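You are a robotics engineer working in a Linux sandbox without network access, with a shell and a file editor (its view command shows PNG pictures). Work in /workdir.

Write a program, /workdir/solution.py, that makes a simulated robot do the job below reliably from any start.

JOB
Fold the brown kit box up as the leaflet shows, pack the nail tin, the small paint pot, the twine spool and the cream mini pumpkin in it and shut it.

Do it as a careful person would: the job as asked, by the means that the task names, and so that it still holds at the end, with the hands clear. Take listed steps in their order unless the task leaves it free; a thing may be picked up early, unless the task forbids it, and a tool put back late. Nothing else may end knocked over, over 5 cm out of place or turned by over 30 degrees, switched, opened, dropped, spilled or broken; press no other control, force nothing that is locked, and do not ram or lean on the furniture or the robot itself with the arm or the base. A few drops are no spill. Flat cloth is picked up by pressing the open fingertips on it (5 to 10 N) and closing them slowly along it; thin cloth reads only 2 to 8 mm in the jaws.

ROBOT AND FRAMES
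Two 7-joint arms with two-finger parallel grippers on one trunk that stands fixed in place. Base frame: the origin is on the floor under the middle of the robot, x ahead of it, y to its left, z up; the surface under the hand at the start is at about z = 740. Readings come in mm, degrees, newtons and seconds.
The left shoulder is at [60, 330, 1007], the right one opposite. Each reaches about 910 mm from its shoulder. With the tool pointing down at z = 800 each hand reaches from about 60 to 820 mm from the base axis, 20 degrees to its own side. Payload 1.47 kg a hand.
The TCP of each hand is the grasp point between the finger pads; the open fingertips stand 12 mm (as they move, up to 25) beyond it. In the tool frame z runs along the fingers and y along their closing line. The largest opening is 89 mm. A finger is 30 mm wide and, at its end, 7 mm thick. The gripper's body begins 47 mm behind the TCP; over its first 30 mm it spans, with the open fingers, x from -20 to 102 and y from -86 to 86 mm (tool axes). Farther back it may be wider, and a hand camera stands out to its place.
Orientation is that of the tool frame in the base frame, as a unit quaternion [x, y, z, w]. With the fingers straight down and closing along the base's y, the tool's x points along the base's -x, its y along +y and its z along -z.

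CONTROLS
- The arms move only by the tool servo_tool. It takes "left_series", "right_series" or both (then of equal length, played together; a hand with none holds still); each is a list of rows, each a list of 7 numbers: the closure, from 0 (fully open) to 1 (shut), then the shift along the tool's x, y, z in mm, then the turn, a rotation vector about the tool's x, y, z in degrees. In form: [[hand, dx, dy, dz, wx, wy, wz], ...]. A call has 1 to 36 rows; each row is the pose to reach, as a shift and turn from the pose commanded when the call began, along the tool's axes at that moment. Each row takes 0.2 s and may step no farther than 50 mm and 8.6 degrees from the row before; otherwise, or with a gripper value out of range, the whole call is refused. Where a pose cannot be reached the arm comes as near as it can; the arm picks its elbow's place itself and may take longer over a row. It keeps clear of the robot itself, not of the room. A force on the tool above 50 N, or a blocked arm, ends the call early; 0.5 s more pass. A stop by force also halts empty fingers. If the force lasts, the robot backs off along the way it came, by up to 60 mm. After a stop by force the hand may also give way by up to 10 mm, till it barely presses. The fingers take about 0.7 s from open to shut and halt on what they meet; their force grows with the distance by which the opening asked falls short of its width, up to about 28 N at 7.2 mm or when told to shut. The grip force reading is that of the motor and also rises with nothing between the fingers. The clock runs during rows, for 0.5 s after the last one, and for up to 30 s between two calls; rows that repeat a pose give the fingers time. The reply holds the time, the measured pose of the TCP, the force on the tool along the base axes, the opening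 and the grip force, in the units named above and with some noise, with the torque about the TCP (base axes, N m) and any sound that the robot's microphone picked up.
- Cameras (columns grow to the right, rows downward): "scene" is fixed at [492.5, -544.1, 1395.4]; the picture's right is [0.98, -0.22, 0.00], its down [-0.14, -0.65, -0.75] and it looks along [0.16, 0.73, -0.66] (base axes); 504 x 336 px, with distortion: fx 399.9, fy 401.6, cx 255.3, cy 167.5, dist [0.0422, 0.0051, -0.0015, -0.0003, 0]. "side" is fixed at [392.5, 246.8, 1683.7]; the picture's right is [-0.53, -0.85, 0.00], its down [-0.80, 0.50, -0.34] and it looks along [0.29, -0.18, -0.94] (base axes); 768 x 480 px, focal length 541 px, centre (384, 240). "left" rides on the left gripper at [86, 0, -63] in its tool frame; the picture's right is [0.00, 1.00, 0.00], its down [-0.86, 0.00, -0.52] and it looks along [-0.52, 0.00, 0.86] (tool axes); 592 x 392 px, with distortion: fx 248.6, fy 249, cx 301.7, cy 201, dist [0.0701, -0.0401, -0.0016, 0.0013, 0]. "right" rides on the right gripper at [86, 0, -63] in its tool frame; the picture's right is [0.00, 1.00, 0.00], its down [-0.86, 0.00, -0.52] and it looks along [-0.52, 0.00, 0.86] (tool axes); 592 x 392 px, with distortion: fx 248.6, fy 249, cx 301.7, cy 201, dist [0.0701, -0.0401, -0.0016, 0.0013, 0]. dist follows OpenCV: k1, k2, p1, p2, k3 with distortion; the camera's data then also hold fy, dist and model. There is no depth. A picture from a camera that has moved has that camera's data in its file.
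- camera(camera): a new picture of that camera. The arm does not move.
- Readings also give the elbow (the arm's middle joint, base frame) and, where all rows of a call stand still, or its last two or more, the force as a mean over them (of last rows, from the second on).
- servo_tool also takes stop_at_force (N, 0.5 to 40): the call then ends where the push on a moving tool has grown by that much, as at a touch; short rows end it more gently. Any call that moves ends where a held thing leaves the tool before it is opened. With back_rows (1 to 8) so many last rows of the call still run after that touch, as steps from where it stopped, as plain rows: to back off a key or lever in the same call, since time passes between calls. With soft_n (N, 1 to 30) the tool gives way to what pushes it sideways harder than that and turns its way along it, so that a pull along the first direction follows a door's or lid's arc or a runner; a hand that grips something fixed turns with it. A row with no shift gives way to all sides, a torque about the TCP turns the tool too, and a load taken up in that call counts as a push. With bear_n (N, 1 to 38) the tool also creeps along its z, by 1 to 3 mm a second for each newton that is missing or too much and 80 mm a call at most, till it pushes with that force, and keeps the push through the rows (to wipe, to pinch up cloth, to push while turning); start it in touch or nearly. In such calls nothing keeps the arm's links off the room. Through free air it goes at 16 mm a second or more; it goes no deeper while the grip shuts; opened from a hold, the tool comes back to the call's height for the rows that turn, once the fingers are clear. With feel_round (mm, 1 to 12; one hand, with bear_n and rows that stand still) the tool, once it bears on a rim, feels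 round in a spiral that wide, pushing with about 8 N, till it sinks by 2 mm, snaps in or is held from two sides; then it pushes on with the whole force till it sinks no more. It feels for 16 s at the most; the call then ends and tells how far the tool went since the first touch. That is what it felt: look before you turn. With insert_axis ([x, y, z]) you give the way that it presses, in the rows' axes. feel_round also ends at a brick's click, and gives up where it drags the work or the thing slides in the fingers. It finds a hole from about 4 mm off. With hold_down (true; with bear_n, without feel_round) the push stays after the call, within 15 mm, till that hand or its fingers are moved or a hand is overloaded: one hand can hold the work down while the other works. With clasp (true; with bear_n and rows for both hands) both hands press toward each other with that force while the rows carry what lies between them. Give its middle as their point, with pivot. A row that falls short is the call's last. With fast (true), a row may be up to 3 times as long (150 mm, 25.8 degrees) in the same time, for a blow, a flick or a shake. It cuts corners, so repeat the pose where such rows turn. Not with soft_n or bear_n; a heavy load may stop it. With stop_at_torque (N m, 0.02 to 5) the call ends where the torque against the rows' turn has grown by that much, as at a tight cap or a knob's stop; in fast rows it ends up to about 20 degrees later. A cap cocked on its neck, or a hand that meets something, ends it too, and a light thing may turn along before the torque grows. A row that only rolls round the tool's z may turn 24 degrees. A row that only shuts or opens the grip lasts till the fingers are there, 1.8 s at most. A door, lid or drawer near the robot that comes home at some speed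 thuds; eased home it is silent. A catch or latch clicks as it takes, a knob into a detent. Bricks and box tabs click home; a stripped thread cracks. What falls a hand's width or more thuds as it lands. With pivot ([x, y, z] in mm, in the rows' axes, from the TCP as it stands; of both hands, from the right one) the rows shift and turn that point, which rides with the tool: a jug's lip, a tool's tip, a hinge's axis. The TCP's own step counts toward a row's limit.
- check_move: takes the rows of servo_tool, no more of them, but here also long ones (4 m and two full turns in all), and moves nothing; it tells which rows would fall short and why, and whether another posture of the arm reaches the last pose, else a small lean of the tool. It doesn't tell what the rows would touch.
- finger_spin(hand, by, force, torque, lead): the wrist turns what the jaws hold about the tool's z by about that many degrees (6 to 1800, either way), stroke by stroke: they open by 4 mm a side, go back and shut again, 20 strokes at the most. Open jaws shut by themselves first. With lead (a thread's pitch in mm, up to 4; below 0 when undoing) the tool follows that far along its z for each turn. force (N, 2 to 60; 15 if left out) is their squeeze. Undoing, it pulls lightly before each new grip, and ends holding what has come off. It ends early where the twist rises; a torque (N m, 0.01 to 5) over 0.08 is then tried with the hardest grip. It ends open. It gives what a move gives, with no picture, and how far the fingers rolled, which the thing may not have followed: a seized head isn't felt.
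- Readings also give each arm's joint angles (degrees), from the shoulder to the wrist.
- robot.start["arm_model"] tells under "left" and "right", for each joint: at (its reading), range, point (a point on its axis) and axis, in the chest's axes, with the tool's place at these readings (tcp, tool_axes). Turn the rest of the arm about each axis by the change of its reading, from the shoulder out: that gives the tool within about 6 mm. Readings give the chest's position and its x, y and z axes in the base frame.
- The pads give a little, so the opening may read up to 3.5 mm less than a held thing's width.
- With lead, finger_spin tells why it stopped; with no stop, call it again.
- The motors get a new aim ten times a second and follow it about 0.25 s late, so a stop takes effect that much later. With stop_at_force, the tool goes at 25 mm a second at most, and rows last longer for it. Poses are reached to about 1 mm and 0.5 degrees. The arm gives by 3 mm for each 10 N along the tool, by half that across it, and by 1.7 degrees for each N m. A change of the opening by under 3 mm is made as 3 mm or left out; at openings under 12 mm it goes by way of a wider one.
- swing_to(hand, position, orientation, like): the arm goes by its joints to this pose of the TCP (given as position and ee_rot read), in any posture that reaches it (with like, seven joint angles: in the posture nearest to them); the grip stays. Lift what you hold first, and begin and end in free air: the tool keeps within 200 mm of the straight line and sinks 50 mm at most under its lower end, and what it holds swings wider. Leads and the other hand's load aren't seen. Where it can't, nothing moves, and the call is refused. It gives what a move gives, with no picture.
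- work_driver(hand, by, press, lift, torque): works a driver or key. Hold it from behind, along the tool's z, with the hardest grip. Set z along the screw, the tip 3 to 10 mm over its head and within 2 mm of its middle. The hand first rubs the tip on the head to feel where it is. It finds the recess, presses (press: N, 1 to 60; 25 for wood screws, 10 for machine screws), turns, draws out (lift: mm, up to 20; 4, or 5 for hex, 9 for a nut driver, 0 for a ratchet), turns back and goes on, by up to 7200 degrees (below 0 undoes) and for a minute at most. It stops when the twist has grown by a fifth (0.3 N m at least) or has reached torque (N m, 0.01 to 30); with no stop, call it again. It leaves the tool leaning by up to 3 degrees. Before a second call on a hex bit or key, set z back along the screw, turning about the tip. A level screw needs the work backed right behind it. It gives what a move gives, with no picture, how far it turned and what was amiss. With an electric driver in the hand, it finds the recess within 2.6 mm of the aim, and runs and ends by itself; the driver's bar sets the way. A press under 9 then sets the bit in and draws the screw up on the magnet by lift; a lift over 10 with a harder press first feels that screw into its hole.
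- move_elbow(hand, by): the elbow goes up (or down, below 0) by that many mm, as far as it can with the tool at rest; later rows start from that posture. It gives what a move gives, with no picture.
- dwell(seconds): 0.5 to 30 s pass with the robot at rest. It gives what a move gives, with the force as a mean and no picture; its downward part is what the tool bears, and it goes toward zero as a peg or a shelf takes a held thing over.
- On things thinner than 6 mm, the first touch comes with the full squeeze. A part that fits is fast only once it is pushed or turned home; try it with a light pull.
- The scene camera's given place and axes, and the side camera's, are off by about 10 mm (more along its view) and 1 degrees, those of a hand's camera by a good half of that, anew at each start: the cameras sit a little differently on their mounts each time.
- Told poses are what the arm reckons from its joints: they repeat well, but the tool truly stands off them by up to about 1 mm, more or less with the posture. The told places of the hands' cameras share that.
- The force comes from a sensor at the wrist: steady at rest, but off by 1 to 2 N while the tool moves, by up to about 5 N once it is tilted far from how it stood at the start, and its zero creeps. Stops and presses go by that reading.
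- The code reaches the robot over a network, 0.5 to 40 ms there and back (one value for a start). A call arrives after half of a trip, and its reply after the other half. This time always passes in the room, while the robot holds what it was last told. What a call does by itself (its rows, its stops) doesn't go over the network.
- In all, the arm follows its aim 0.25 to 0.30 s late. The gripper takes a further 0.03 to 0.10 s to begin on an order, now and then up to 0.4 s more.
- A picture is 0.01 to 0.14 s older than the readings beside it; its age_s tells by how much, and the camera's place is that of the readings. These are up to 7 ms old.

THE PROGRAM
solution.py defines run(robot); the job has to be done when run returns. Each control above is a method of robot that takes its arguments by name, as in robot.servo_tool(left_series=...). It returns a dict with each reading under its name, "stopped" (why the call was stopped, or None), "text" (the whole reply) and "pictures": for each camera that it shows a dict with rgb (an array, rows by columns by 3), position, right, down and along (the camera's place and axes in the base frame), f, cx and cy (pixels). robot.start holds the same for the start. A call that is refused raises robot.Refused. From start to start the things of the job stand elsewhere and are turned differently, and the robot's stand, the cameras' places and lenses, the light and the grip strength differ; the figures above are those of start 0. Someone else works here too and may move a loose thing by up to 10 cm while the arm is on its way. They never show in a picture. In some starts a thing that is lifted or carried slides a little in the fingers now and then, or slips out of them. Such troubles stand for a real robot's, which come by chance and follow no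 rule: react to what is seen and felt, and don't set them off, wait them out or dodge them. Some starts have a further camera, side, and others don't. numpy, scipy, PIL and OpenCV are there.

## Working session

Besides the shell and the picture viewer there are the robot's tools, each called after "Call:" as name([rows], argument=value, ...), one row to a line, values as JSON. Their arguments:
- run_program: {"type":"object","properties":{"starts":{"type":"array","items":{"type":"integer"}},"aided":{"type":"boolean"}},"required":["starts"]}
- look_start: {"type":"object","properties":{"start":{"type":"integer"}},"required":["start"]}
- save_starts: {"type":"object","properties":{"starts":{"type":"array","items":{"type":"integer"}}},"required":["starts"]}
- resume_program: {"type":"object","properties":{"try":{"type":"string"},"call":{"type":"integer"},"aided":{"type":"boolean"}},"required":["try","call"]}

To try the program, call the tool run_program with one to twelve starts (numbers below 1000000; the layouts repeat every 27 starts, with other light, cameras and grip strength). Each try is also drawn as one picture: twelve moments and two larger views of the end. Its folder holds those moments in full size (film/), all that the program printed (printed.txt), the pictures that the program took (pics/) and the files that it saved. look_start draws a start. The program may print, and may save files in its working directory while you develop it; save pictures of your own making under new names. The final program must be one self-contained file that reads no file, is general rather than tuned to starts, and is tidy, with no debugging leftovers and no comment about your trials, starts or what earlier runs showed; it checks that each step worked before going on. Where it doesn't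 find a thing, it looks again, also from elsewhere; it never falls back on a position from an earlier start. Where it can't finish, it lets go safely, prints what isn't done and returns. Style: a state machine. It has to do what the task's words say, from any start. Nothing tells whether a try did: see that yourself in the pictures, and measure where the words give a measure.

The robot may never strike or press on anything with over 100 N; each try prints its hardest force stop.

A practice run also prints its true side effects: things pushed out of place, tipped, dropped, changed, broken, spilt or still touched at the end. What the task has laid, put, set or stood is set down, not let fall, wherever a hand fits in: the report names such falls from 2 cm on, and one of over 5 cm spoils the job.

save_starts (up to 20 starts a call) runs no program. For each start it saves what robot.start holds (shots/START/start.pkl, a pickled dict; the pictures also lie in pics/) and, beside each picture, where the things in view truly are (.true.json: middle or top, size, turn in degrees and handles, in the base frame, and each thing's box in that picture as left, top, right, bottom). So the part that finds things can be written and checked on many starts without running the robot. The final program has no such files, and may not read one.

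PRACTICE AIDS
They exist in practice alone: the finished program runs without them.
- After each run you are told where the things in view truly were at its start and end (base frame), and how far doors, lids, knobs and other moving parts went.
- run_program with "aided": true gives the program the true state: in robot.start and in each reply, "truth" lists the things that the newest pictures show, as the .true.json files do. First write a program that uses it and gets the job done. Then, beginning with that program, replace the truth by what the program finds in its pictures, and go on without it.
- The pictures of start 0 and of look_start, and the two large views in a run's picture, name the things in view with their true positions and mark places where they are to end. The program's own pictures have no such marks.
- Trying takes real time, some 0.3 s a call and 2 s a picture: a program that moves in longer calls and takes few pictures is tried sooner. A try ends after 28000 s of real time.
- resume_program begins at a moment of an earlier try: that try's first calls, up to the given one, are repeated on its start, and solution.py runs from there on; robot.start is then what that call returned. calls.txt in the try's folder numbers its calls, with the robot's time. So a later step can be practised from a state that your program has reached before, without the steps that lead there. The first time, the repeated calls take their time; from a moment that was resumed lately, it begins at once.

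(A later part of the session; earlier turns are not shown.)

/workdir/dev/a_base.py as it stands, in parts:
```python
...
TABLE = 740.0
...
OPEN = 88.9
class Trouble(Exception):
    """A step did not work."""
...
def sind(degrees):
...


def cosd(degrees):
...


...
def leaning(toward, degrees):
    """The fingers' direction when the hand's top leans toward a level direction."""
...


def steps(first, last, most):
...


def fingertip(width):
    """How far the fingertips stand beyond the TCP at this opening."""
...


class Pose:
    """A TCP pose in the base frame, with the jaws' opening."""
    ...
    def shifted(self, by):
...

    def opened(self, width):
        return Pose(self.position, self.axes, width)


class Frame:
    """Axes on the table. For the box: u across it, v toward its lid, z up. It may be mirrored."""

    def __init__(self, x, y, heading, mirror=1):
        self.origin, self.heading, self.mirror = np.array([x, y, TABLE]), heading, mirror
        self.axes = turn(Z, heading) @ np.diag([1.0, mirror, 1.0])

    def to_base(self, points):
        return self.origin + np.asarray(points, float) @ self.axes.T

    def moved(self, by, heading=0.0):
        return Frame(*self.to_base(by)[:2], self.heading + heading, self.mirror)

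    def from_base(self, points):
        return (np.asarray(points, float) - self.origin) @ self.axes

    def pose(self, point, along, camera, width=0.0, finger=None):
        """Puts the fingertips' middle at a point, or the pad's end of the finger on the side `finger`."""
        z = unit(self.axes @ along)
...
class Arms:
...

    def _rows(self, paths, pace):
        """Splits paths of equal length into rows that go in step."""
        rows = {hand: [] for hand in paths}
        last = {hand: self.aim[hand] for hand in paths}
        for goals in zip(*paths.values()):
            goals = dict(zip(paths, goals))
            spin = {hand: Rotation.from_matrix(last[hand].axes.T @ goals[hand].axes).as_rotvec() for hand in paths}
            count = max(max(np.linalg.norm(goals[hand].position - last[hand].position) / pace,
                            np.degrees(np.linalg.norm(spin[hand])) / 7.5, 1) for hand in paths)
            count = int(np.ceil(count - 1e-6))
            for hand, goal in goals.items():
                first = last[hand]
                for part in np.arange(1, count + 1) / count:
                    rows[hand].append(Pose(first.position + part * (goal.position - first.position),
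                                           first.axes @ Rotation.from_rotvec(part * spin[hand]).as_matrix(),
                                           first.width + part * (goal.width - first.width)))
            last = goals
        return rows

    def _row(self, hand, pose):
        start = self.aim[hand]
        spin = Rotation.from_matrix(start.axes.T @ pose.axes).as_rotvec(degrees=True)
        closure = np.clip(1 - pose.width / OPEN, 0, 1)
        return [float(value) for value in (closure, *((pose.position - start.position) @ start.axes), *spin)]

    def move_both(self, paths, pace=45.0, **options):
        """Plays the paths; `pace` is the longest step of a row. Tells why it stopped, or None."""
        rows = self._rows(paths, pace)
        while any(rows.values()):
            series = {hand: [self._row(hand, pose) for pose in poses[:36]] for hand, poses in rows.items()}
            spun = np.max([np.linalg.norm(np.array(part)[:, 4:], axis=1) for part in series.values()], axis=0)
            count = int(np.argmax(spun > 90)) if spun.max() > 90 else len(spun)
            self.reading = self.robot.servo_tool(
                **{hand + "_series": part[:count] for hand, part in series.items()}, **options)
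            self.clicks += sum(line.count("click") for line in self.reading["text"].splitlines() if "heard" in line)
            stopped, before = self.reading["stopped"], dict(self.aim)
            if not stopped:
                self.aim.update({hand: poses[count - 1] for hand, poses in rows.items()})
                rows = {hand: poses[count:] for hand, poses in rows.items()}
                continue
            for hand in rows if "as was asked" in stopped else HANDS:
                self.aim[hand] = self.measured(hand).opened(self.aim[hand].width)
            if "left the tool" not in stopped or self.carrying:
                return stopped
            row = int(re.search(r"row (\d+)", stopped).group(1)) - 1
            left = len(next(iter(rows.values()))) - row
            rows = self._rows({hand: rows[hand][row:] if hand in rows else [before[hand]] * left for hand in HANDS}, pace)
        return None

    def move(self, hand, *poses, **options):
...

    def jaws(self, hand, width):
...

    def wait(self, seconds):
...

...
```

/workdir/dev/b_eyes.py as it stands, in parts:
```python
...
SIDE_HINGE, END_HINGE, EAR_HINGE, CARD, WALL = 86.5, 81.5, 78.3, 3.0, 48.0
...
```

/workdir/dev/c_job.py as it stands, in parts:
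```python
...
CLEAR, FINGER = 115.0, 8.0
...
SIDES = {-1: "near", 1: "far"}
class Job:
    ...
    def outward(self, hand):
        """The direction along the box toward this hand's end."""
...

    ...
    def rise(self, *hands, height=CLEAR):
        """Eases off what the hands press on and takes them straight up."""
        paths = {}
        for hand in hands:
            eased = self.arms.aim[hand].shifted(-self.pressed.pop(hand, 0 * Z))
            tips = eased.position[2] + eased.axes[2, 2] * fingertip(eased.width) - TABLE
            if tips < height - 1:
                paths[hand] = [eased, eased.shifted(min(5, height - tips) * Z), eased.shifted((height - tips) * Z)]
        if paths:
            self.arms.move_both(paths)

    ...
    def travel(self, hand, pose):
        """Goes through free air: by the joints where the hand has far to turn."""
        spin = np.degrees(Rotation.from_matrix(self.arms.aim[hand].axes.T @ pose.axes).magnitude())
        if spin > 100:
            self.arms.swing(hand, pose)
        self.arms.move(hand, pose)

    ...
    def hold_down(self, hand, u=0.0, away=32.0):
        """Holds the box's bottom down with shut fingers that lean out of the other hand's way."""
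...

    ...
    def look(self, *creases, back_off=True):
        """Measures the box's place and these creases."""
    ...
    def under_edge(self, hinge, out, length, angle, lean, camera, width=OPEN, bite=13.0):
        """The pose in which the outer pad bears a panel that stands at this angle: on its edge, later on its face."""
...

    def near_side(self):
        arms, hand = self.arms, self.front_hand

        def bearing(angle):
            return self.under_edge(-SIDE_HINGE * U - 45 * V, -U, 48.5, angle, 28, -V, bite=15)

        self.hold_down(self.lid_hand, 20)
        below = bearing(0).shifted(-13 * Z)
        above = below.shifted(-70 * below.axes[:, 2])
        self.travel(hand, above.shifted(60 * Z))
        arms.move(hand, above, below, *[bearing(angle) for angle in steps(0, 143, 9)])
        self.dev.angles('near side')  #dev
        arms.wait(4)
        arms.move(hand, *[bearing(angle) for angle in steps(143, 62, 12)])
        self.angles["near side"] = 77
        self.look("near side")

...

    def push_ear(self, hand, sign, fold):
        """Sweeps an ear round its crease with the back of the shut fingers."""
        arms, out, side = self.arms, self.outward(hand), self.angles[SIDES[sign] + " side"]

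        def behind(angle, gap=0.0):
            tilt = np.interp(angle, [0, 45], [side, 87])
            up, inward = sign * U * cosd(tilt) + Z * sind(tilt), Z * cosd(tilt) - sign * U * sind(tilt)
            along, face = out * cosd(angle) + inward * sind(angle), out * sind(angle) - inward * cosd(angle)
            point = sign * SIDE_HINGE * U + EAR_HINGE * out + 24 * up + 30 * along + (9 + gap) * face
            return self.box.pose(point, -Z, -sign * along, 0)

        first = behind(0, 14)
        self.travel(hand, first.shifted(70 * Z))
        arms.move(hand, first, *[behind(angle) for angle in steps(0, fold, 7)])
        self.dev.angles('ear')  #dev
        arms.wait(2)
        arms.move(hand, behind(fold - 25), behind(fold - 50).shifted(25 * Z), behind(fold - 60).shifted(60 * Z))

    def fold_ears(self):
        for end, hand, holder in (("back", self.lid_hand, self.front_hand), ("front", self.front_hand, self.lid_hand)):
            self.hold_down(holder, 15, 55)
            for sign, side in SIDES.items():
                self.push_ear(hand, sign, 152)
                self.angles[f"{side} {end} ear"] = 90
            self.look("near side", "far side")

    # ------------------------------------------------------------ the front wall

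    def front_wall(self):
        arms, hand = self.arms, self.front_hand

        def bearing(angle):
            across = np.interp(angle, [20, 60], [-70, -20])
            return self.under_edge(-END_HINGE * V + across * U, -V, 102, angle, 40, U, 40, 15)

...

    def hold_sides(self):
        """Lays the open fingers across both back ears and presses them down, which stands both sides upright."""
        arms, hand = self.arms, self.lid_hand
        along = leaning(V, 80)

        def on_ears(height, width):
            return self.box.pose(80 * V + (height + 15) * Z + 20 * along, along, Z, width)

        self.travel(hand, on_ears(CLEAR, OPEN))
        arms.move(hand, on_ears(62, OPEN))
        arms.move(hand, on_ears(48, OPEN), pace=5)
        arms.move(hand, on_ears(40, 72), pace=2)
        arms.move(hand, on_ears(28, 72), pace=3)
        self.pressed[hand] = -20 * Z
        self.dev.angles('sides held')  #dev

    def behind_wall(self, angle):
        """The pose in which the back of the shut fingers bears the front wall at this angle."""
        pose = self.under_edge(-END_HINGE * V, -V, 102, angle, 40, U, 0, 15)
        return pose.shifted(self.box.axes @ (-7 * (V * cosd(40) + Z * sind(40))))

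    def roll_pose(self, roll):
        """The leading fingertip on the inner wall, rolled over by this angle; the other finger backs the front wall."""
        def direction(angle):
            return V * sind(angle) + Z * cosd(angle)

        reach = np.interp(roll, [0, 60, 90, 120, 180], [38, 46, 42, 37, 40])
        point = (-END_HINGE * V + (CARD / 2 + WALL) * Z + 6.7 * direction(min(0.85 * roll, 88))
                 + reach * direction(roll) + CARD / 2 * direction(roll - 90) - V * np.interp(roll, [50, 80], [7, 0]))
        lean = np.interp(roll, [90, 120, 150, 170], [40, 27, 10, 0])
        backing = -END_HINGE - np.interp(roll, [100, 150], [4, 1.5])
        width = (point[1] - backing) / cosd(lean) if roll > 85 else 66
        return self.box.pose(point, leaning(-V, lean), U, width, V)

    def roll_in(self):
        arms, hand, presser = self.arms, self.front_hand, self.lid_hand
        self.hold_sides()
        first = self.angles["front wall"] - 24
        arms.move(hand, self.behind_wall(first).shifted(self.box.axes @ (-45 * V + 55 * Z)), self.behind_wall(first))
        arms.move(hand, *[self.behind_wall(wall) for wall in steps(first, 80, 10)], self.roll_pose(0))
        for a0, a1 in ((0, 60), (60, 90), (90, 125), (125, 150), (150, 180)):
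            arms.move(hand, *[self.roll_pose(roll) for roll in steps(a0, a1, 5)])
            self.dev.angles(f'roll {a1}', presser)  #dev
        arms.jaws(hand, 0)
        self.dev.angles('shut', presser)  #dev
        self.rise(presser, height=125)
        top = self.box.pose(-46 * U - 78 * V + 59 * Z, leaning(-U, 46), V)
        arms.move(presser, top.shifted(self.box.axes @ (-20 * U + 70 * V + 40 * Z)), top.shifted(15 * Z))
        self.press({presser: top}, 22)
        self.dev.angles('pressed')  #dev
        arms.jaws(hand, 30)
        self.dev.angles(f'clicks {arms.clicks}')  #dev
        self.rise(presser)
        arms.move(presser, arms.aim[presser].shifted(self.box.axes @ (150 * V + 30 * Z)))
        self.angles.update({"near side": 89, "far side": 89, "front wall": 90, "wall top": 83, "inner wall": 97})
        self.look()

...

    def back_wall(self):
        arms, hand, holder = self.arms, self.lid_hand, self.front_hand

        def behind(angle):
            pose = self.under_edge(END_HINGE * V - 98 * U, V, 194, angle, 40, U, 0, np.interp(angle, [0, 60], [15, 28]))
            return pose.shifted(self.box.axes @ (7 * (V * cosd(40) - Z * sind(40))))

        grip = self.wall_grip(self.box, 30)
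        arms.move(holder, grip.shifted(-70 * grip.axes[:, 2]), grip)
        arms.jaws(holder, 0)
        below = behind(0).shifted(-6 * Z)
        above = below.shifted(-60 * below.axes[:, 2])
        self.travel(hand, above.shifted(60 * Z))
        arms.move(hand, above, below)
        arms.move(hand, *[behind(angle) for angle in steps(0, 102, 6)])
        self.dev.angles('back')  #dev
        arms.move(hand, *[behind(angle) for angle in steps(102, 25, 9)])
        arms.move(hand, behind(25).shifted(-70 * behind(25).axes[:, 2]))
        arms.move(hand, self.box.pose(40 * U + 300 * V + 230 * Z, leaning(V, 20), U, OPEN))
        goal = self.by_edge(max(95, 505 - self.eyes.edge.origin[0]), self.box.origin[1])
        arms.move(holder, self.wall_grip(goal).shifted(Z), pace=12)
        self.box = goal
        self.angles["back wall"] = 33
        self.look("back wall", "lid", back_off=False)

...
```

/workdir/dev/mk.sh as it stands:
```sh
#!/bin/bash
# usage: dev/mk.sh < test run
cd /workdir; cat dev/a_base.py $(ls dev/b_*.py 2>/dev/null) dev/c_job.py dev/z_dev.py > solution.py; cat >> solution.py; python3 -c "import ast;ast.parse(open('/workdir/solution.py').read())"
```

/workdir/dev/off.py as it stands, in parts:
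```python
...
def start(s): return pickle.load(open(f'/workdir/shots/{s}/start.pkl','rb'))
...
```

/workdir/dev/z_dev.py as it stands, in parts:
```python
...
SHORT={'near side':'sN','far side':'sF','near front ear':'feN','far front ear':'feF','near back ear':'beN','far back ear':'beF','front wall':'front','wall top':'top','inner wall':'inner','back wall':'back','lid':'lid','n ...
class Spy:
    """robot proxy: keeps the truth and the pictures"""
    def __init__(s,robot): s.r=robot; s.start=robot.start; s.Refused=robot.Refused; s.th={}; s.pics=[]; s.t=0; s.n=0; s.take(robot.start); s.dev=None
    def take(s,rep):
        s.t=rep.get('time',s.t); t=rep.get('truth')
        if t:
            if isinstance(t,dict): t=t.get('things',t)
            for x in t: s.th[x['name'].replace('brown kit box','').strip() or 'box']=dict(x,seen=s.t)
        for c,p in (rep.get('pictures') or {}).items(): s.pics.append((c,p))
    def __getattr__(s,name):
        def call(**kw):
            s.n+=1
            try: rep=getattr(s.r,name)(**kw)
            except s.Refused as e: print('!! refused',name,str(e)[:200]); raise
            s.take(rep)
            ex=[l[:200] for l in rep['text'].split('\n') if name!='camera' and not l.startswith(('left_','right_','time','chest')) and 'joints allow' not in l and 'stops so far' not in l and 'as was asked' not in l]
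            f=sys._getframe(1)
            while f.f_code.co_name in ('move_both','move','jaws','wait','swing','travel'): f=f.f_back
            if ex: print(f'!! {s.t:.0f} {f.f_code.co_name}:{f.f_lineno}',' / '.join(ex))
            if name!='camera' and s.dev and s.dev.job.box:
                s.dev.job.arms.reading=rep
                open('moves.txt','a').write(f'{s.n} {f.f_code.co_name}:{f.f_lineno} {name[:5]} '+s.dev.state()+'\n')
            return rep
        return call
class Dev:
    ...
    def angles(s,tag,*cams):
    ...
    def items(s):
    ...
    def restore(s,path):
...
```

View /workdir/runs/055_start8/film.png

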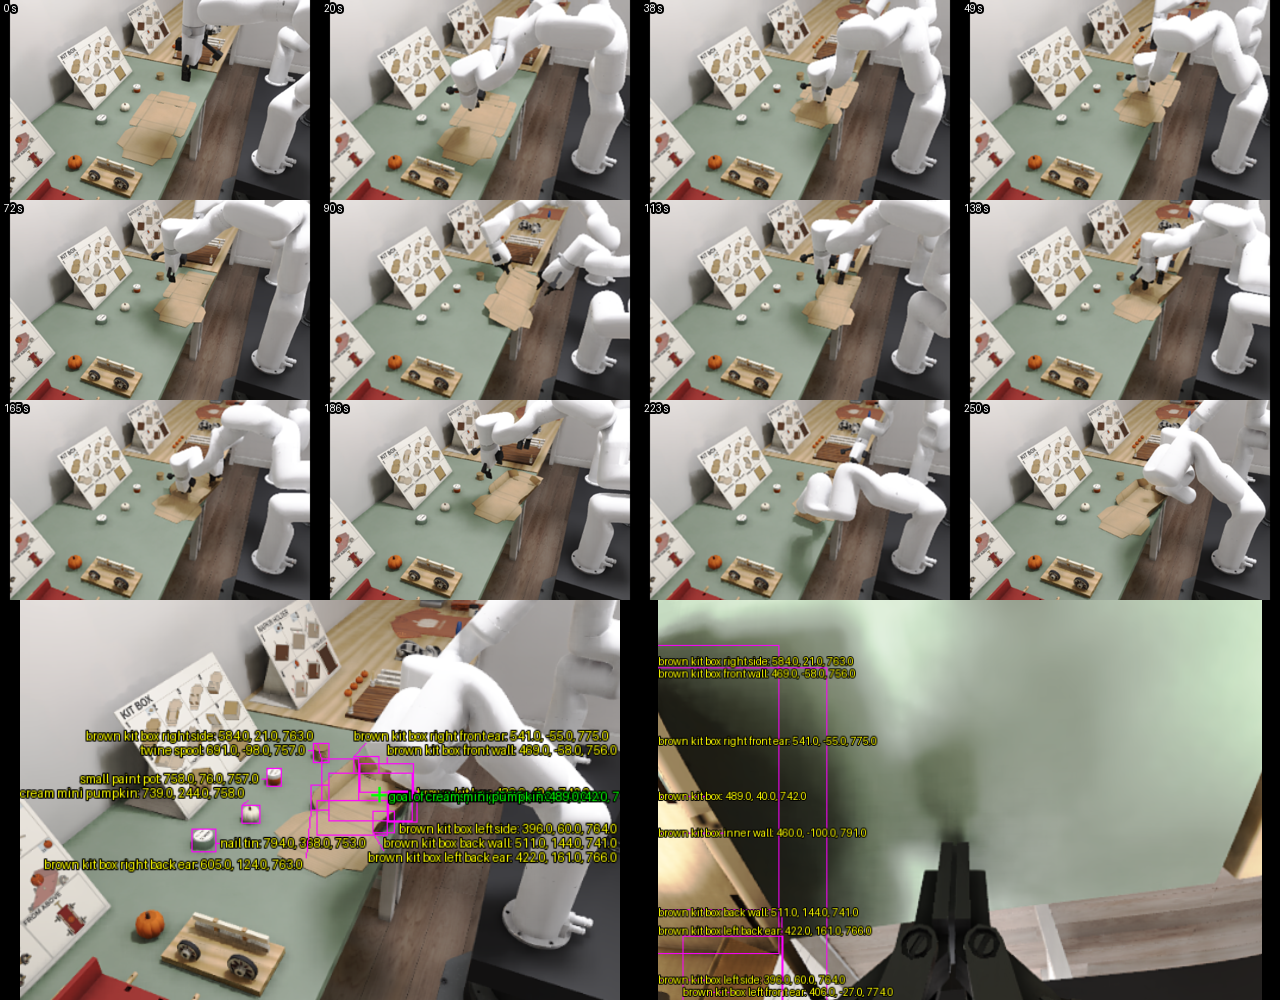

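```bash
cd /workdir && python3 - <<'EOF'
s=open('dev/a_base.py').read()
i=s.index('    def _rows'); k=s.index('    def _row(')
s=s[:i]+'''    def _rows(self, paths, pace):
        """Splits paths of equal length into rows that go in step. Near the table the hands go gently."""
        rows = {hand: [] for hand in paths}
        last = {hand: self.aim[hand] for hand in paths}
        for goals in zip(*paths.values()):
            goals, done = dict(zip(paths, goals)), 0.0
            parts = []
            while done < 1 - 1e-6:
                done += min(last[hand].longest_step(goal, done, pace) for hand, goal in goals.items())
                parts.append(done)
            for hand, goal in goals.items():
                rows[hand] += [last[hand].toward(goal, part / done) for part in parts]
            last = goals
        return rows

'''+s[k:]
s=s.replace('''        return Pose(self.position, self.axes, width)
''','''        return Pose(self.position, self.axes, width)

    def height(self):
        """How high the fingertips are over the table."""
        return self.position[2] + self.axes[2, 2] * fingertip(self.width) - TABLE

    def spin(self, other):
        return Rotation.from_matrix(self.axes.T @ other.axes).as_rotvec(degrees=True)

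    def toward(self, other, part):
        return Pose(self.position + part * (other.position - self.position),
                    self.axes @ Rotation.from_rotvec(part * self.spin(other), degrees=True).as_matrix(),
                    self.width + part * (other.width - self.width))

    def longest_step(self, goal, done, pace):
        """The share of the way to a goal that the next row may cover."""
        distance, rise = np.linalg.norm(goal.position - self.position), goal.height() - self.height()
        if rise < distance / 2:
            pace = min(pace, np.interp(self.height() + done * rise, [75, 130], [13, 45]))
        return 1 / max(distance / pace, np.linalg.norm(self.spin(goal)) / 7.5, 1)
''')
s=s.replace('''        start = self.aim[hand]
        spin = Rotation.from_matrix(start.axes.T @ pose.axes).as_rotvec(degrees=True)
''','''        start = self.aim[hand]
''').replace("@ start.axes), *spin)]","@ start.axes), *start.spin(pose))]")
s=s.replace('''            if "left the tool" not in stopped or self.carrying:
                return stopped
''','''            if "as was asked" in stopped:
                return stopped
            if "left the tool" not in stopped or self.carrying:
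                raise Trouble(stopped)
''')
open('dev/a_base.py','w').write(s)

s=open('dev/c_job.py').read()
s=s.replace("tips = eased.position[2] + eased.axes[2, 2] * fingertip(eased.width) - TABLE","tips = eased.height()")
s=s.replace('''        spin = np.degrees(Rotation.from_matrix(self.arms.aim[hand].axes.T @ pose.axes).magnitude())
        if spin > 100:''','''        if np.linalg.norm(self.arms.aim[hand].spin(pose)) > 100:''')
i=s.index('    def push_ear'); k=s.index('    # ------------------------------------------------------------ the front wall')
s=s[:i]+'''    def fold_ear(self, hand, sign, fold=135):
        """Takes an ear between the fingers and turns it about its crease."""
        arms, out, side = self.arms, self.outward(hand), self.angles[SIDES[sign] + " side"]

        def on_ear(angle, width, tilt=88.0):
            up = sign * U * cosd(tilt) + Z * sind(tilt)
            along = out * cosd(angle) + (Z * cosd(tilt) - sign * U * sind(tilt)) * sind(angle)
            point = sign * SIDE_HINGE * U + EAR_HINGE * out + 26 * up + 41 * along
            return self.box.pose(point, -up, -sign * along, width)

        first = on_ear(0, 34, side)
        self.travel(hand, first.shifted(-65 * first.axes[:, 2]))
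        arms.move(hand, first)
        arms.move(hand, on_ear(0, 0, side))
        arms.move(hand, *[on_ear(angle, 0) for angle in steps(0, fold, 7)])
        self.dev.angles('ear')  #dev
        arms.move(hand, *[on_ear(angle, 0) for angle in steps(fold, fold - 49, 7)], on_ear(fold - 56, 0, side))
        arms.jaws(hand, 30)
        self.rise(hand, height=90)

    def fold_ears(self):
        for end, hand, holder in (("front", self.front_hand, self.lid_hand), ("back", self.lid_hand, self.front_hand)):
            self.hold_down(holder, 15, 48)
            for sign, side in SIDES.items():
                self.fold_ear(hand, sign)
                self.angles[f"{side} {end} ear"] = 77
            self.look("near side", "far side")

'''+s[k:]
i=s.index('    def hold_sides'); k=s.index('    def behind_wall')
s=s[:i]+'''    def hold_sides(self):
        """Presses both back ears down and together with the open fingertips, which stands both sides upright."""
        arms, hand = self.arms, self.lid_hand

        def on_ears(height, width):
            return self.box.pose(87 * V + height * Z, -Z, V, width)

        self.travel(hand, on_ears(CLEAR, OPEN))
        arms.move(hand, on_ears(62, OPEN))
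        arms.move(hand, on_ears(48, OPEN), pace=5)
        arms.move(hand, on_ears(38, 64), pace=2)
        arms.move(hand, on_ears(29, 64).shifted(-2 * U), pace=3)
        self.pressed[hand] = -2 * U - 10 * Z
        self.angles.update({"near side": 92, "far side": 92})
        self.look("near side", "far side", "front wall", back_off=False)

'''+s[k:]
s=s.replace("pose = self.under_edge(-END_HINGE * V, -V, 102, angle, 40, U, 0, 15)","pose = self.under_edge(-END_HINGE * V + 15 * U, -V, 102, angle, 40, U, 0, 15)")
s=s.replace("return self.box.pose(point, leaning(-V, lean), U, width, V)","return self.box.pose(point + 15 * U, leaning(-V, lean), U, width, V)")
s=s.replace("top = self.box.pose(-46 * U - 78 * V + 59 * Z, leaning(-U, 46), V)","top = self.box.pose(-40 * U - 82 * V + 59 * Z, leaning((-0.7, 0.7, 0), 45), U + V)")
s=s.replace('''    def back_wall(self):''','''    def tuck_ear(self, sign, fold=160):
        """Sweeps a back ear well past its place with the back of the shut fingers, so that it stays inside."""
        arms, hand = self.arms, self.lid_hand

        def behind(angle, gap=0.0):
            along, face = V * cosd(angle) - sign * U * sind(angle), V * sind(angle) + sign * U * cosd(angle)
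            point = sign * SIDE_HINGE * U + EAR_HINGE * V + 24 * Z + 30 * along + (9 + gap) * face
            return self.box.pose(point, -Z, -sign * along, 0)

        first = behind(70, 14)
        self.travel(hand, first.shifted(65 * Z))
        arms.move(hand, first, *[behind(angle) for angle in steps(70, fold, 7)])
        self.dev.angles('ear')  #dev
        arms.wait(2)
        arms.move(hand, behind(fold - 25), behind(fold - 50).shifted(25 * Z), behind(fold - 60).shifted(65 * Z))
        self.angles[SIDES[sign] + " back ear"] = 95

    def back_wall(self):''')
s=s.replace('''        arms.jaws(holder, 0)
        below = behind(0).shifted(-6 * Z)''','''        arms.jaws(holder, 0)
        for sign in SIDES:
            self.tuck_ear(sign)
        below = behind(0).shifted(-6 * Z)''')
s=s.replace("self.travel(hand, above.shifted(60 * Z))\n        arms.move(hand, above, below)\n        arms.move(hand, *[behind(angle) for angle in steps(0, 102, 6)])","self.travel(hand, above.shifted(80 * Z))\n        arms.move(hand, above, below)\n        arms.move(hand, *[behind(angle) for angle in steps(0, 102, 6)])")
open('dev/c_job.py','w').write(s)

s=open('dev/z_dev.py').read()
s=s.replace("class Spy:","""_print=print
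def print(*a,**k):
    with open('log.txt','a') as f: _print(*a,file=f)
def trial(robot,names,truth=True,restore=None):
    j=Job(Spy(robot)); d=Dev(j,truth=truth)
    if restore: d.restore(restore)
    try:
        for n in names.split(): getattr(j,n)()
    except Exception as e:
        import traceback; print('!! FAILED',' '.join(f'{f.name}:{f.lineno}' for f in traceback.extract_tb(e.__traceback__)[1:]),repr(e)[:200])
        _print('failed',repr(e)[:100])
    return j
class Spy:""")
open('dev/z_dev.py','w').write(s)
EOF
cat > dev/lg.sh <<'EOF'
#!/bin/bash
# lg.sh RUN [grep pattern] [starts]
for d in /workdir/runs/$1_start${3:-*}; do echo "== ${d##*_}"; grep -E "${2:-.}" $d/log.txt | sed -E 's/the force on the tool passed its limit at//; s/\(the readings.*//; s/ (fe|be)[NF]=-?[12]\b//g; s/ (top|inner|back|lid)=-?1\b//g; s/ t0//; s/  +/ /g' | cut -c1-175; done
EOF
chmod +x dev/lg.sh
dev/mk.sh <<'EOF'
def run(robot):
    trial(robot,'survey lay_out near_side far_side fold_ears front_wall roll_in')
EOF
```

```text
(no output)
```

Call:
run_program(starts=[4,8,12,19], aided=true)

```text
start 4: the program ran to its end; ended at 247 s after 172 calls; force stops 0; side effects: kit box inner is still touched; picture: runs/056_start4/film.png
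truly, at the start (base frame, mm): brown kit box middle [588.0, 112.0, 741.0], turned 175.0 degrees; nail tin middle [755.0, 387.0, 753.0], turned -47.0 degrees; brown kit box inside top [588.0, 110.0, 743.0], turned 175.0 degrees; small paint pot middle [804.0, 223.0, 757.0], turned -28.0 degrees; twine spool middle [806.0, 101.0, 757.0], turned -81.0 degrees; cream mini pumpkin middle [781.0, -18.0, 758.0], turned 113.0 degrees; brown kit box right front ear middle [486.0, 228.0, 741.0], turned to -0.0 degrees (shut 90.0, open 0.0); brown kit box right lid wing middle [471.0, -89.0, 741.0], turned to 0.0 degrees (shut 90.0, open 0.0); brown kit box lid middle [571.0, -94.0, 741.0], turned to 0.0 degrees (shut 90.0, open 0.0); brown kit box right back ear middle [469.0, 16.0, 741.0], turned to 0.0 degrees (shut 90.0, open 0.0); brown kit box lid flap middle [564.0, -189.0, 741.0], turned to 0.0 degrees (shut 90.0, open 0.0); brown kit box back wall middle [579.0, 7.0, 741.0], turned to -0.0 degrees (shut 90.0, open 0.0); brown kit box right side middle [478.0, 121.0, 741.0], turned to 0.0 degrees (shut 90.0, open 0.0); brown kit box wall top middle [599.0, 245.0, 741.0], turned to -0.0 degrees (shut 90.0, open 0.0); brown kit box inner wall middle [601.0, 272.0, 741.0], turned to 0.0 degrees (shut 90.0, open 0.0); brown kit box front wall middle [596.0, 218.0, 741.0], turned to -0.0 degrees (shut 90.0, open 0.0)
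truly, at the end (base frame, mm): brown kit box middle [445.0, 2.0, 749.0], turned 180.0 degrees; nail tin middle [755.0, 387.0, 753.0], turned -47.0 degrees; brown kit box inside top [445.0, 1.0, 750.0], turned 180.0 degrees; small paint pot middle [804.0, 223.0, 757.0], turned -28.0 degrees; twine spool middle [806.0, 101.0, 757.0], turned -81.0 degrees; cream mini pumpkin middle [781.0, -18.0, 758.0], turned 113.0 degrees; brown kit box wall top middle [445.0, 131.0, 752.0], turned to 111.1 degrees (shut 90.0, open 0.0); brown kit box inner wall middle [442.0, 117.0, 775.0], turned to 10.9 degrees (shut 90.0, open 0.0); brown kit box front wall middle [446.0, 108.0, 748.0], turned to 0.1 degrees (shut 90.0, open 0.0); brown kit box right front ear middle [374.0, 91.0, 771.0], turned to 70.3 degrees (shut 90.0, open 0.0); brown kit box left front ear middle [510.0, 90.0, 790.0], turned to 70.3 degrees (shut 90.0, open 0.0); brown kit box right side middle [349.0, 3.0, 759.0], turned to 71.2 degrees (shut 90.0, open 0.0); brown kit box left side middle [537.0, 2.0, 784.0], turned to 69.4 degrees (shut 90.0, open 0.0); brown kit box right back ear middle [371.0, -87.0, 769.0], turned to 64.3 degrees (shut 90.0, open 0.0); brown kit box left back ear middle [512.0, -86.0, 789.0], turned to 67.3 degrees (shut 90.0, open 0.0); brown kit box back wall middle [445.0, -103.0, 749.0], turned to -0.2 degrees (shut 90.0, open 0.0)
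truly, parts that move: brown kit box right front ear turns from 90 (shut) to 0 (open) degrees: -0 at the start, -0.8 to 134.8 on the way, 70.3 at the end; brown kit box right lid wing turns from 90 (shut) to 0 (open) degrees: 0 at the start, 0 to 0 on the way, 0 at the end; brown kit box lid turns from 90 (shut) to 0 (open) degrees: 0 at the start, 0 to 0 on the way, 0 at the end; brown kit box right back ear turns from 90 (shut) to 0 (open) degrees: 0 at the start, -0.8 to 135.7 on the way, 64.3 at the end; brown kit box lid flap turns from 90 (shut) to 0 (open) degrees: 0 at the start, 0 to 0 on the way, -0 at the end; brown kit box back wall turns from 90 (shut) to 0 (open) degrees: -0 at the start, -0.2 to 3 on the way, -0.2 at the end; brown kit box right side turns from 90 (shut) to 0 (open) degrees: 0 at the start, 0 to 134.6 on the way, 71.2 at the end; brown kit box wall top turns from 90 (shut) to 0 (open) degrees: -0 at the start, -0 to 111.1 on the way, 111.1 at the end
failed Trouble('nothing under the fingers to press on')

start 8: the program ran to its end; ended at 263 s after 184 calls; force stops 0; side effects: kit box inner is still touched; picture: runs/056_start8/film.png
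truly, at the start (base frame, mm): brown kit box middle [548.0, 202.0, 741.0], turned 2.0 degrees; nail tin middle [794.0, 368.0, 753.0], turned 85.0 degrees; brown kit box inside top [548.0, 204.0, 743.0], turned 2.0 degrees; small paint pot middle [758.0, 76.0, 757.0], turned -85.0 degrees; twine spool middle [691.0, -98.0, 757.0], turned 120.0 degrees; cream mini pumpkin middle [739.0, 244.0, 758.0], turned 45.0 degrees; brown kit box left back ear middle [434.0, 303.0, 741.0], turned to 0.0 degrees (shut 90.0, open 0.0); brown kit box left lid wing middle [440.0, 408.0, 741.0], turned to 0.0 degrees (shut 90.0, open 0.0); brown kit box inner wall middle [554.0, 42.0, 741.0], turned to 0.0 degrees (shut 90.0, open 0.0); brown kit box left side middle [437.0, 198.0, 741.0], turned to 0.0 degrees (shut 90.0, open 0.0); brown kit box back wall middle [544.0, 308.0, 741.0], turned to -0.0 degrees (shut 90.0, open 0.0); brown kit box left front ear middle [441.0, 91.0, 741.0], turned to -0.0 degrees (shut 90.0, open 0.0); brown kit box wall top middle [553.0, 69.0, 741.0], turned to -0.0 degrees (shut 90.0, open 0.0); brown kit box lid middle [540.0, 408.0, 741.0], turned to 0.0 degrees (shut 90.0, open 0.0); brown kit box front wall middle [552.0, 97.0, 741.0], turned to -0.0 degrees (shut 90.0, open 0.0); brown kit box lid flap middle [537.0, 504.0, 741.0], turned to 0.0 degrees (shut 90.0, open 0.0)
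truly, at the end (base frame, mm): brown kit box middle [444.0, 75.0, 742.0], turned 1.0 degrees; nail tin middle [794.0, 368.0, 753.0], turned 85.0 degrees; brown kit box inside top [444.0, 77.0, 743.0], turned 1.0 degrees; small paint pot middle [758.0, 76.0, 757.0], turned -85.0 degrees; twine spool middle [691.0, -98.0, 757.0], turned 120.0 degrees; cream mini pumpkin middle [739.0, 244.0, 758.0], turned 45.0 degrees; brown kit box inner wall middle [446.0, -73.0, 783.0], turned to 0.0 degrees (shut 90.0, open 0.0); brown kit box wall top middle [446.0, -50.0, 769.0], turned to -0.2 degrees (shut 90.0, open 0.0); brown kit box front wall middle [446.0, -27.0, 754.0], turned to 31.8 degrees (shut 90.0, open 0.0); brown kit box left front ear middle [379.0, -15.0, 772.0], turned to 69.0 degrees (shut 90.0, open 0.0); brown kit box right front ear middle [513.0, -12.0, 773.0], turned to 68.6 degrees (shut 90.0, open 0.0); brown kit box left side middle [351.0, 73.0, 765.0], turned to 75.6 degrees (shut 90.0, open 0.0); brown kit box right side middle [537.0, 77.0, 765.0], turned to 72.5 degrees (shut 90.0, open 0.0); brown kit box left back ear middle [373.0, 163.0, 771.0], turned to 66.8 degrees (shut 90.0, open 0.0); brown kit box right back ear middle [512.0, 165.0, 772.0], turned to 68.7 degrees (shut 90.0, open 0.0); brown kit box back wall middle [442.0, 181.0, 742.0], turned to -0.0 degrees (shut 90.0, open 0.0)
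truly, parts that move: brown kit box left back ear turns from 90 (shut) to 0 (open) degrees: 0 at the start, -4 to 135.2 on the way, 66.8 at the end; brown kit box left lid wing turns from 90 (shut) to 0 (open) degrees: 0 at the start, 0 to 0 on the way, 0 at the end; brown kit box inner wall turns from 90 (shut) to 0 (open) degrees: 0 at the start, 0 to 6.4 on the way, 0 at the end; brown kit box left side turns from 90 (shut) to 0 (open) degrees: 0 at the start, 0 to 136.4 on the way, 75.6 at the end; brown kit box back wall turns from 90 (shut) to 0 (open) degrees: -0 at the start, -0.2 to 3.1 on the way, -0 at the end; brown kit box left front ear turns from 90 (shut) to 0 (open) degrees: -0 at the start, -4 to 135.4 on the way, 69 at the end; brown kit box wall top turns from 90 (shut) to 0 (open) degrees: -0 at the start, -0.2 to 7.4 on the way, -0.2 at the end; brown kit box lid turns from 90 (shut) to 0 (open) degrees: 0 at the start, 0 to 0.1 on the way, 0 at the end
failed Trouble('nothing under the fingers to press on')

start 12: the program ran to its end; ended at 244 s after 183 calls; force stops 0; side effects: none; picture: runs/056_start12/film.png
truly, at the start (base frame, mm): brown kit box middle [594.0, -2.0, 741.0], turned 21.0 degrees; nail tin middle [836.0, 32.0, 753.0], turned -34.0 degrees; brown kit box inside top [594.0, 0.0, 743.0], turned 21.0 degrees; small paint pot middle [761.0, 181.0, 757.0], turned 152.0 degrees; twine spool middle [831.0, -187.0, 757.0], turned 125.0 degrees; cream mini pumpkin middle [738.0, -250.0, 758.0], turned -85.0 degrees; brown kit box left lid wing middle [426.0, 158.0, 741.0], turned to 0.0 degrees (shut 90.0, open 0.0); brown kit box lid middle [521.0, 191.0, 741.0], turned to -0.0 degrees (shut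 90.0, open 0.0); brown kit box left back ear middle [453.0, 57.0, 741.0], turned to 0.0 degrees (shut 90.0, open 0.0); brown kit box lid flap middle [486.0, 281.0, 741.0], turned to 0.0 degrees (shut 90.0, open 0.0); brown kit box back wall middle [556.0, 97.0, 741.0], turned to -0.0 degrees (shut 90.0, open 0.0); brown kit box left front ear middle [529.0, -142.0, 741.0], turned to -0.0 degrees (shut 90.0, open 0.0); brown kit box right lid wing middle [613.0, 230.0, 741.0], turned to 0.0 degrees (shut 90.0, open 0.0); brown kit box left side middle [491.0, -41.0, 741.0], turned to 0.0 degrees (shut 90.0, open 0.0); brown kit box right back ear middle [660.0, 136.0, 741.0], turned to 0.0 degrees (shut 90.0, open 0.0); brown kit box wall top middle [642.0, -126.0, 741.0], turned to -0.0 degrees (shut 90.0, open 0.0)
truly, at the end (base frame, mm): brown kit box middle [498.0, 5.0, 742.0], turned 0.0 degrees; nail tin middle [836.0, 32.0, 753.0], turned -34.0 degrees; brown kit box inside top [498.0, 6.0, 743.0], turned 0.0 degrees; small paint pot middle [761.0, 181.0, 757.0], turned 152.0 degrees; twine spool middle [831.0, -187.0, 757.0], turned 125.0 degrees; cream mini pumpkin middle [738.0, -250.0, 758.0], turned -85.0 degrees; brown kit box right back ear middle [569.0, 93.0, 772.0], turned to 67.3 degrees (shut 90.0, open 0.0); brown kit box inner wall middle [498.0, -142.0, 774.0], turned to 49.2 degrees (shut 90.0, open 0.0); brown kit box back wall middle [499.0, 110.0, 742.0], turned to -0.2 degrees (shut 90.0, open 0.0); brown kit box left back ear middle [429.0, 95.0, 771.0], turned to 64.6 degrees (shut 90.0, open 0.0); brown kit box right front ear middle [566.0, -85.0, 773.0], turned to 68.0 degrees (shut 90.0, open 0.0); brown kit box wall top middle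 [498.0, -127.0, 752.0], turned to 0.9 degrees (shut 90.0, open 0.0); brown kit box front wall middle [498.0, -101.0, 747.0], turned to 12.0 degrees (shut 90.0, open 0.0); brown kit box right side middle [592.0, 4.0, 765.0], turned to 72.3 degrees (shut 90.0, open 0.0); brown kit box lid middle [499.0, 211.0, 741.0], turned to 0.1 degrees (shut 90.0, open 0.0); brown kit box left front ear middle [431.0, -84.0, 772.0], turned to 68.4 degrees (shut 90.0, open 0.0)
truly, parts that move: brown kit box left lid wing turns from 90 (shut) to 0 (open) degrees: 0 at the start, 0 to 0 on the way, 0 at the end; brown kit box lid turns from 90 (shut) to 0 (open) degrees: -0 at the start, -0 to 0.1 on the way, 0.1 at the end; brown kit box left back ear turns from 90 (shut) to 0 (open) degrees: 0 at the start, -1.2 to 134.9 on the way, 64.6 at the end; brown kit box lid flap turns from 90 (shut) to 0 (open) degrees: 0 at the start, 0 to 0 on the way, -0 at the end; brown kit box back wall turns from 90 (shut) to 0 (open) degrees: -0 at the start, -0.6 to 3 on the way, -0.2 at the end; brown kit box left front ear turns from 90 (shut) to 0 (open) degrees: -0 at the start, -1.3 to 135.3 on the way, 68.4 at the end; brown kit box right lid wing turns from 90 (shut) to 0 (open) degrees: 0 at the start, 0 to 0 on the way, 0 at the end; brown kit box left side turns from 90 (shut) to 0 (open) degrees: 0 at the start, 0 to 134.9 on the way, 74.4 at the end

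start 19: the program ran to its end; ended at 261 s after 188 calls; force stops 0; side effects: kit box inner is still touched; picture: runs/056_start19/film.png
truly, at the start (base frame, mm): brown kit box middle [578.0, -30.0, 741.0], turned 148.0 degrees; nail tin middle [730.0, 176.0, 753.0], turned 16.0 degrees; brown kit box inside top [577.0, -31.0, 743.0], turned 148.0 degrees; small paint pot middle [839.0, -61.0, 757.0], turned 29.0 degrees; twine spool middle [744.0, -299.0, 757.0], turned -124.0 degrees; cream mini pumpkin middle [699.0, -219.0, 758.0], turned 144.0 degrees; brown kit box right side middle [485.0, 29.0, 741.0], turned to 0.0 degrees (shut 90.0, open 0.0); brown kit box right front ear middle [542.0, 120.0, 741.0], turned to -0.0 degrees (shut 90.0, open 0.0); brown kit box right back ear middle [428.0, -60.0, 741.0], turned to 0.0 degrees (shut 90.0, open 0.0); brown kit box front wall middle [635.0, 59.0, 741.0], turned to -0.0 degrees (shut 90.0, open 0.0); brown kit box wall top middle [649.0, 83.0, 741.0], turned to -0.0 degrees (shut 90.0, open 0.0); brown kit box lid flap middle [416.0, -285.0, 741.0], turned to 0.0 degrees (shut 90.0, open 0.0); brown kit box inner wall middle [664.0, 105.0, 741.0], turned to 0.0 degrees (shut 90.0, open 0.0); brown kit box lid middle [468.0, -204.0, 741.0], turned to 0.0 degrees (shut 90.0, open 0.0); brown kit box right lid wing middle [381.0, -153.0, 741.0], turned to 0.0 degrees (shut 90.0, open 0.0); brown kit box back wall middle [521.0, -119.0, 741.0], turned to -0.0 degrees (shut 90.0, open 0.0)
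truly, at the end (base frame, mm): brown kit box middle [442.0, -71.0, 742.0], turned 180.0 degrees; nail tin middle [730.0, 176.0, 753.0], turned 16.0 degrees; brown kit box inside top [442.0, -73.0, 743.0], turned 180.0 degrees; small paint pot middle [839.0, -61.0, 757.0], turned 29.0 degrees; twine spool middle [744.0, -299.0, 757.0], turned -124.0 degrees; cream mini pumpkin middle [699.0, -219.0, 758.0], turned 144.0 degrees; brown kit box inner wall middle [442.0, 77.0, 784.0], turned to 0.4 degrees (shut 90.0, open 0.0); brown kit box wall top middle [442.0, 54.0, 769.0], turned to 0.2 degrees (shut 90.0, open 0.0); brown kit box front wall middle [442.0, 31.0, 754.0], turned to 32.3 degrees (shut 90.0, open 0.0); brown kit box right front ear middle [376.0, 18.0, 772.0], turned to 68.8 degrees (shut 90.0, open 0.0); brown kit box left front ear middle [510.0, 18.0, 773.0], turned to 68.6 degrees (shut 90.0, open 0.0); brown kit box right side middle [349.0, -71.0, 765.0], turned to 75.0 degrees (shut 90.0, open 0.0); brown kit box left side middle [536.0, -71.0, 765.0], turned to 72.5 degrees (shut 90.0, open 0.0); brown kit box right back ear middle [373.0, -161.0, 771.0], turned to 65.2 degrees (shut 90.0, open 0.0); brown kit box left back ear middle [512.0, -160.0, 772.0], turned to 68.2 degrees (shut 90.0, open 0.0); brown kit box back wall middle [442.0, -177.0, 742.0], turned to -0.0 degrees (shut 90.0, open 0.0)
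truly, parts that move: brown kit box right side turns from 90 (shut) to 0 (open) degrees: 0 at the start, 0 to 135.3 on the way, 75 at the end; brown kit box right front ear turns from 90 (shut) to 0 (open) degrees: -0 at the start, -1.9 to 135.2 on the way, 68.8 at the end; brown kit box right back ear turns from 90 (shut) to 0 (open) degrees: 0 at the start, -1.9 to 135.3 on the way, 65.2 at the end; brown kit box front wall turns from 90 (shut) to 0 (open) degrees: -0 at the start, -0 to 85.6 on the way, 32.3 at the end; brown kit box wall top turns from 90 (shut) to 0 (open) degrees: -0 at the start, -0 to 7.5 on the way, 0.2 at the end; brown kit box lid flap turns from 90 (shut) to 0 (open) degrees: 0 at the start, 0 to 0 on the way, -0 at the end; brown kit box inner wall turns from 90 (shut) to 0 (open) degrees: 0 at the start, 0 to 6.5 on the way, 0.4 at the end; brown kit box lid turns from 90 (shut) to 0 (open) degrees: 0 at the start, 0 to 0.1 on the way, 0 at the end
failed Trouble('nothing under the fingers to press on')
```

```bash
cd /workdir; dev/lg.sh 056 '!!|look([6-9]|1.)|roll|shut|press|click'
```

```text
== start12
177s #123 look6 [493.2 -64.1] 0.4 met[55 76 86 64] sN=79 sF=74 | d[-0.2 1.1] -0.4 sF=74 feN=69 feF=68 beF=69 
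199s #141 look7 [493.8 -64. ] 0.4 met[66 72 85 66] sN=72 sF=70 front=46 | d[-0.8 1. ] -0.4 feN=69 feF=68 beN=69 beF=69 front=44 
208s #151 look8 [494.9 -65.7] 0.1 met[29 70 74 62] sN=92 sF=92 front=40 | d[-0.9 1.7] -0.1 sN=90 sF=89 beN=67 beF=67 
 218s #155 roll 60: d[-2.8 89.7] 0.9 sN=74 sF=72 feN=72 feF=70 beN=65 beF=67 front=44
 220s #157 roll 90: d[-2.8 89.7] 0.9 sN=74 sF=72 feN=72 feF=70 beN=65 beF=67 front=44
 222s #159 roll 125: d[-1.8 87.7] 0.9 sN=74 sF=72 feN=69 feF=68 beN=65 beF=67 front=30
 224s #161 roll 150: d[ 1.2 84.7] -0.1 sN=74 sF=72 feN=69 feF=68 beN=65 beF=67 front=16 top=8 inner=10
 226s #163 roll 180: d[ 2.2 64.7] -0.1 sN=74 sF=72 feN=69 feF=68 beN=65 beF=67 top=9 inner=74
 227s #165 shut: d[ 1.2 59.7] -0.1 sN=74 sF=72 feN=68 feF=68 beN=65 beF=67 top=9 inner=80
 236s #173 pressed: d[ 1.2 58.7] -0.1 sN=74 sF=72 feN=68 feF=68 beN=65 beF=67 inner=89
 237s #175 clicks 0: d[ 1.2 58.7] -0.1 sN=74 sF=72 feN=68 feF=68 beN=65 beF=67 inner=87
244s #183 look9 [492.6 -72.9] -1.3 met[20 3 35 22] | d[ 3.6 78. ] 1.3 sF=72 feN=68 feF=68 beN=65 beF=67 front=12 inner=49 
== start19
154s #106 look6 [439.8 67.1] 0.8 met[59 49 82 66] sN=78 sF=76 | d[0.2 0.1] 0.2 sF=75 feN=69 feF=69 
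197s #136 look7 [439.8 67.9] 0.5 met[63 49 80 62] sN=79 sF=76 | d[0.2 0.9] -0.5 sF=76 feN=69 feF=69 beF=69 
222s #156 look8 [440.4 67.2] 0.5 met[56 56 78 60] sN=72 sF=70 front=47 | d[-0.4 0.2] -0.5 sF=69 feN=69 feF=69 beF=69 front=45 
231s #166 look9 [440.6 68.7] 0.7 met[27 38 81 62] sN=90 sF=93 front=39 | d[0.4 0.7] 0.3 t1 sN=92 sF=92 beN=70 beF=69 
 240s #170 roll 60: d[ -1.8 106.7] -1.7 t4 sN=75 sF=72 feN=74 feF=72 beN=65 beF=68 front=47 back=3
 242s #172 roll 90: d[ -2. 122.7] -1.7 sN=75 sF=72 feN=72 feF=70 beN=65 beF=68 front=45
 245s #174 roll 125: d[ -2. 122.7] -1.7 sN=75 sF=72 feN=72 feF=70 beN=65 beF=68 front=45
 246s #176 roll 150: d[ -2. 122.7] -1.7 sN=75 sF=72 feN=72 feF=70 beN=65 beF=68 front=45
 248s #178 roll 180: d[ -3. 126.6] -0.7 sN=75 sF=72 feN=70 feF=69 beN=65 beF=68 front=41
 250s #180 shut: d[ -3. 126.6] -0.7 sN=75 sF=72 feN=70 feF=69 beN=65 beF=68 front=41
!! FAILED roll_in:784 press:536 Trouble('nothing under the fingers to press on')
== start4
185s #123 look6 [444.4 71.4] 1.3 met[53 51 63 62] sN=79 sF=77 | d[-0.4 0.4] -0.3 sF=76 feN=69 feF=69 beF=69 
208s #140 look7 [445.1 71.7] 1.3 met[47 53 58 59] sN=72 sF=70 front=47 | d[-0. -0.3] -0.3 feN=69 feF=69 beN=69 beF=69 front=45 
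218s #150 look8 [445.8 71. ] 1.4 met[48 14 57 63] sN=91 sF=92 front=38 | d[-0.8 -2.1] -0.4 sN=82 sF=80 beN=64 beF=67 
 227s #154 roll 60: d[-1.5 68.9] -1.4 t2 sN=71 sF=70 feN=83 feF=82 beN=64 beF=67 front=72 top=3 inner=2 back=2
 229s #156 roll 90: d[-1.5 68.9] -1.4 sN=71 sF=70 feN=85 feF=84 beN=64 beF=67 front=77 top=3 inner=2
 231s #158 roll 125: d[-1.5 68.9] -1.4 sN=71 sF=70 feN=82 feF=81 beN=64 beF=67 front=70 top=5 inner=5
 233s #160 roll 150: d[-1.5 68.9] -1.4 sN=71 sF=69 feN=80 feF=79 beN=64 beF=67 front=64 top=26 inner=15
 235s #162 roll 180: d[-1.5 68.9] -1.4 sN=71 sF=69 feN=69 feF=69 beN=64 beF=67 front=34 top=73 inner=15
 236s #164 shut: d[-1.5 68.9] -1.4 sN=71 sF=69 feN=69 feF=69 beN=64 beF=67 front=29 top=73 inner=14
!! FAILED roll_in:784 press:536 Trouble('nothing under the fingers to press on')
== start8
157s #105 look6 [444.1 -62.6] -0.0 met[61 48 92 67] sN=79 sF=74 | d[-1.1 0.6] 0.0 sF=75 feN=69 feF=69 
201s #135 look7 [444.4 -62.6] 0.5 met[73 48 91 60] sN=79 sF=75 | d[-1.4 0.6] -0.5 sF=74 feN=69 feF=69 beF=69 
224s #152 look8 [445.1 -63. ] 0.4 met[60 55 77 61] sN=71 sF=70 front=46 | d[-1.1 1. ] -0.4 feN=69 feF=69 beN=69 beF=69 front=45 
234s #162 look9 [446.5 -63.8] 0.2 met[28 38 74 55] sN=91 sF=81 front=39 | d[-1.5 0.8] -0.2 sN=86 sF=78 feF=71 beN=70 beF=69 
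 243s #166 roll 60: d[ -2. 109.8] 0.8 t2 sN=76 sF=72 feN=74 feF=72 beN=67 beF=69 front=47 back=2
 245s #168 roll 90: d[ -2. 129.8] 0.8 sN=76 sF=72 feN=69 feF=69 beN=67 beF=69 front=39
 248s #170 roll 125: d[ -2.9 137.8] 0.8 sN=76 sF=72 feN=69 feF=69 beN=67 beF=69 front=34
 249s #172 roll 150: d[ -2.9 137.8] 0.8 sN=76 sF=72 feN=69 feF=69 beN=67 beF=69 front=34
 251s #174 roll 180: d[ -2.9 137.8] 0.8 sN=76 sF=72 feN=69 feF=69 beN=67 beF=69 front=34
 252s #176 shut: d[ -2.9 137.8] 0.8 sN=76 sF=72 feN=69 feF=69 beN=67 beF=69 front=34
!! FAILED roll_in:784 press:536 Trouble('nothing under the fingers to press on')
```

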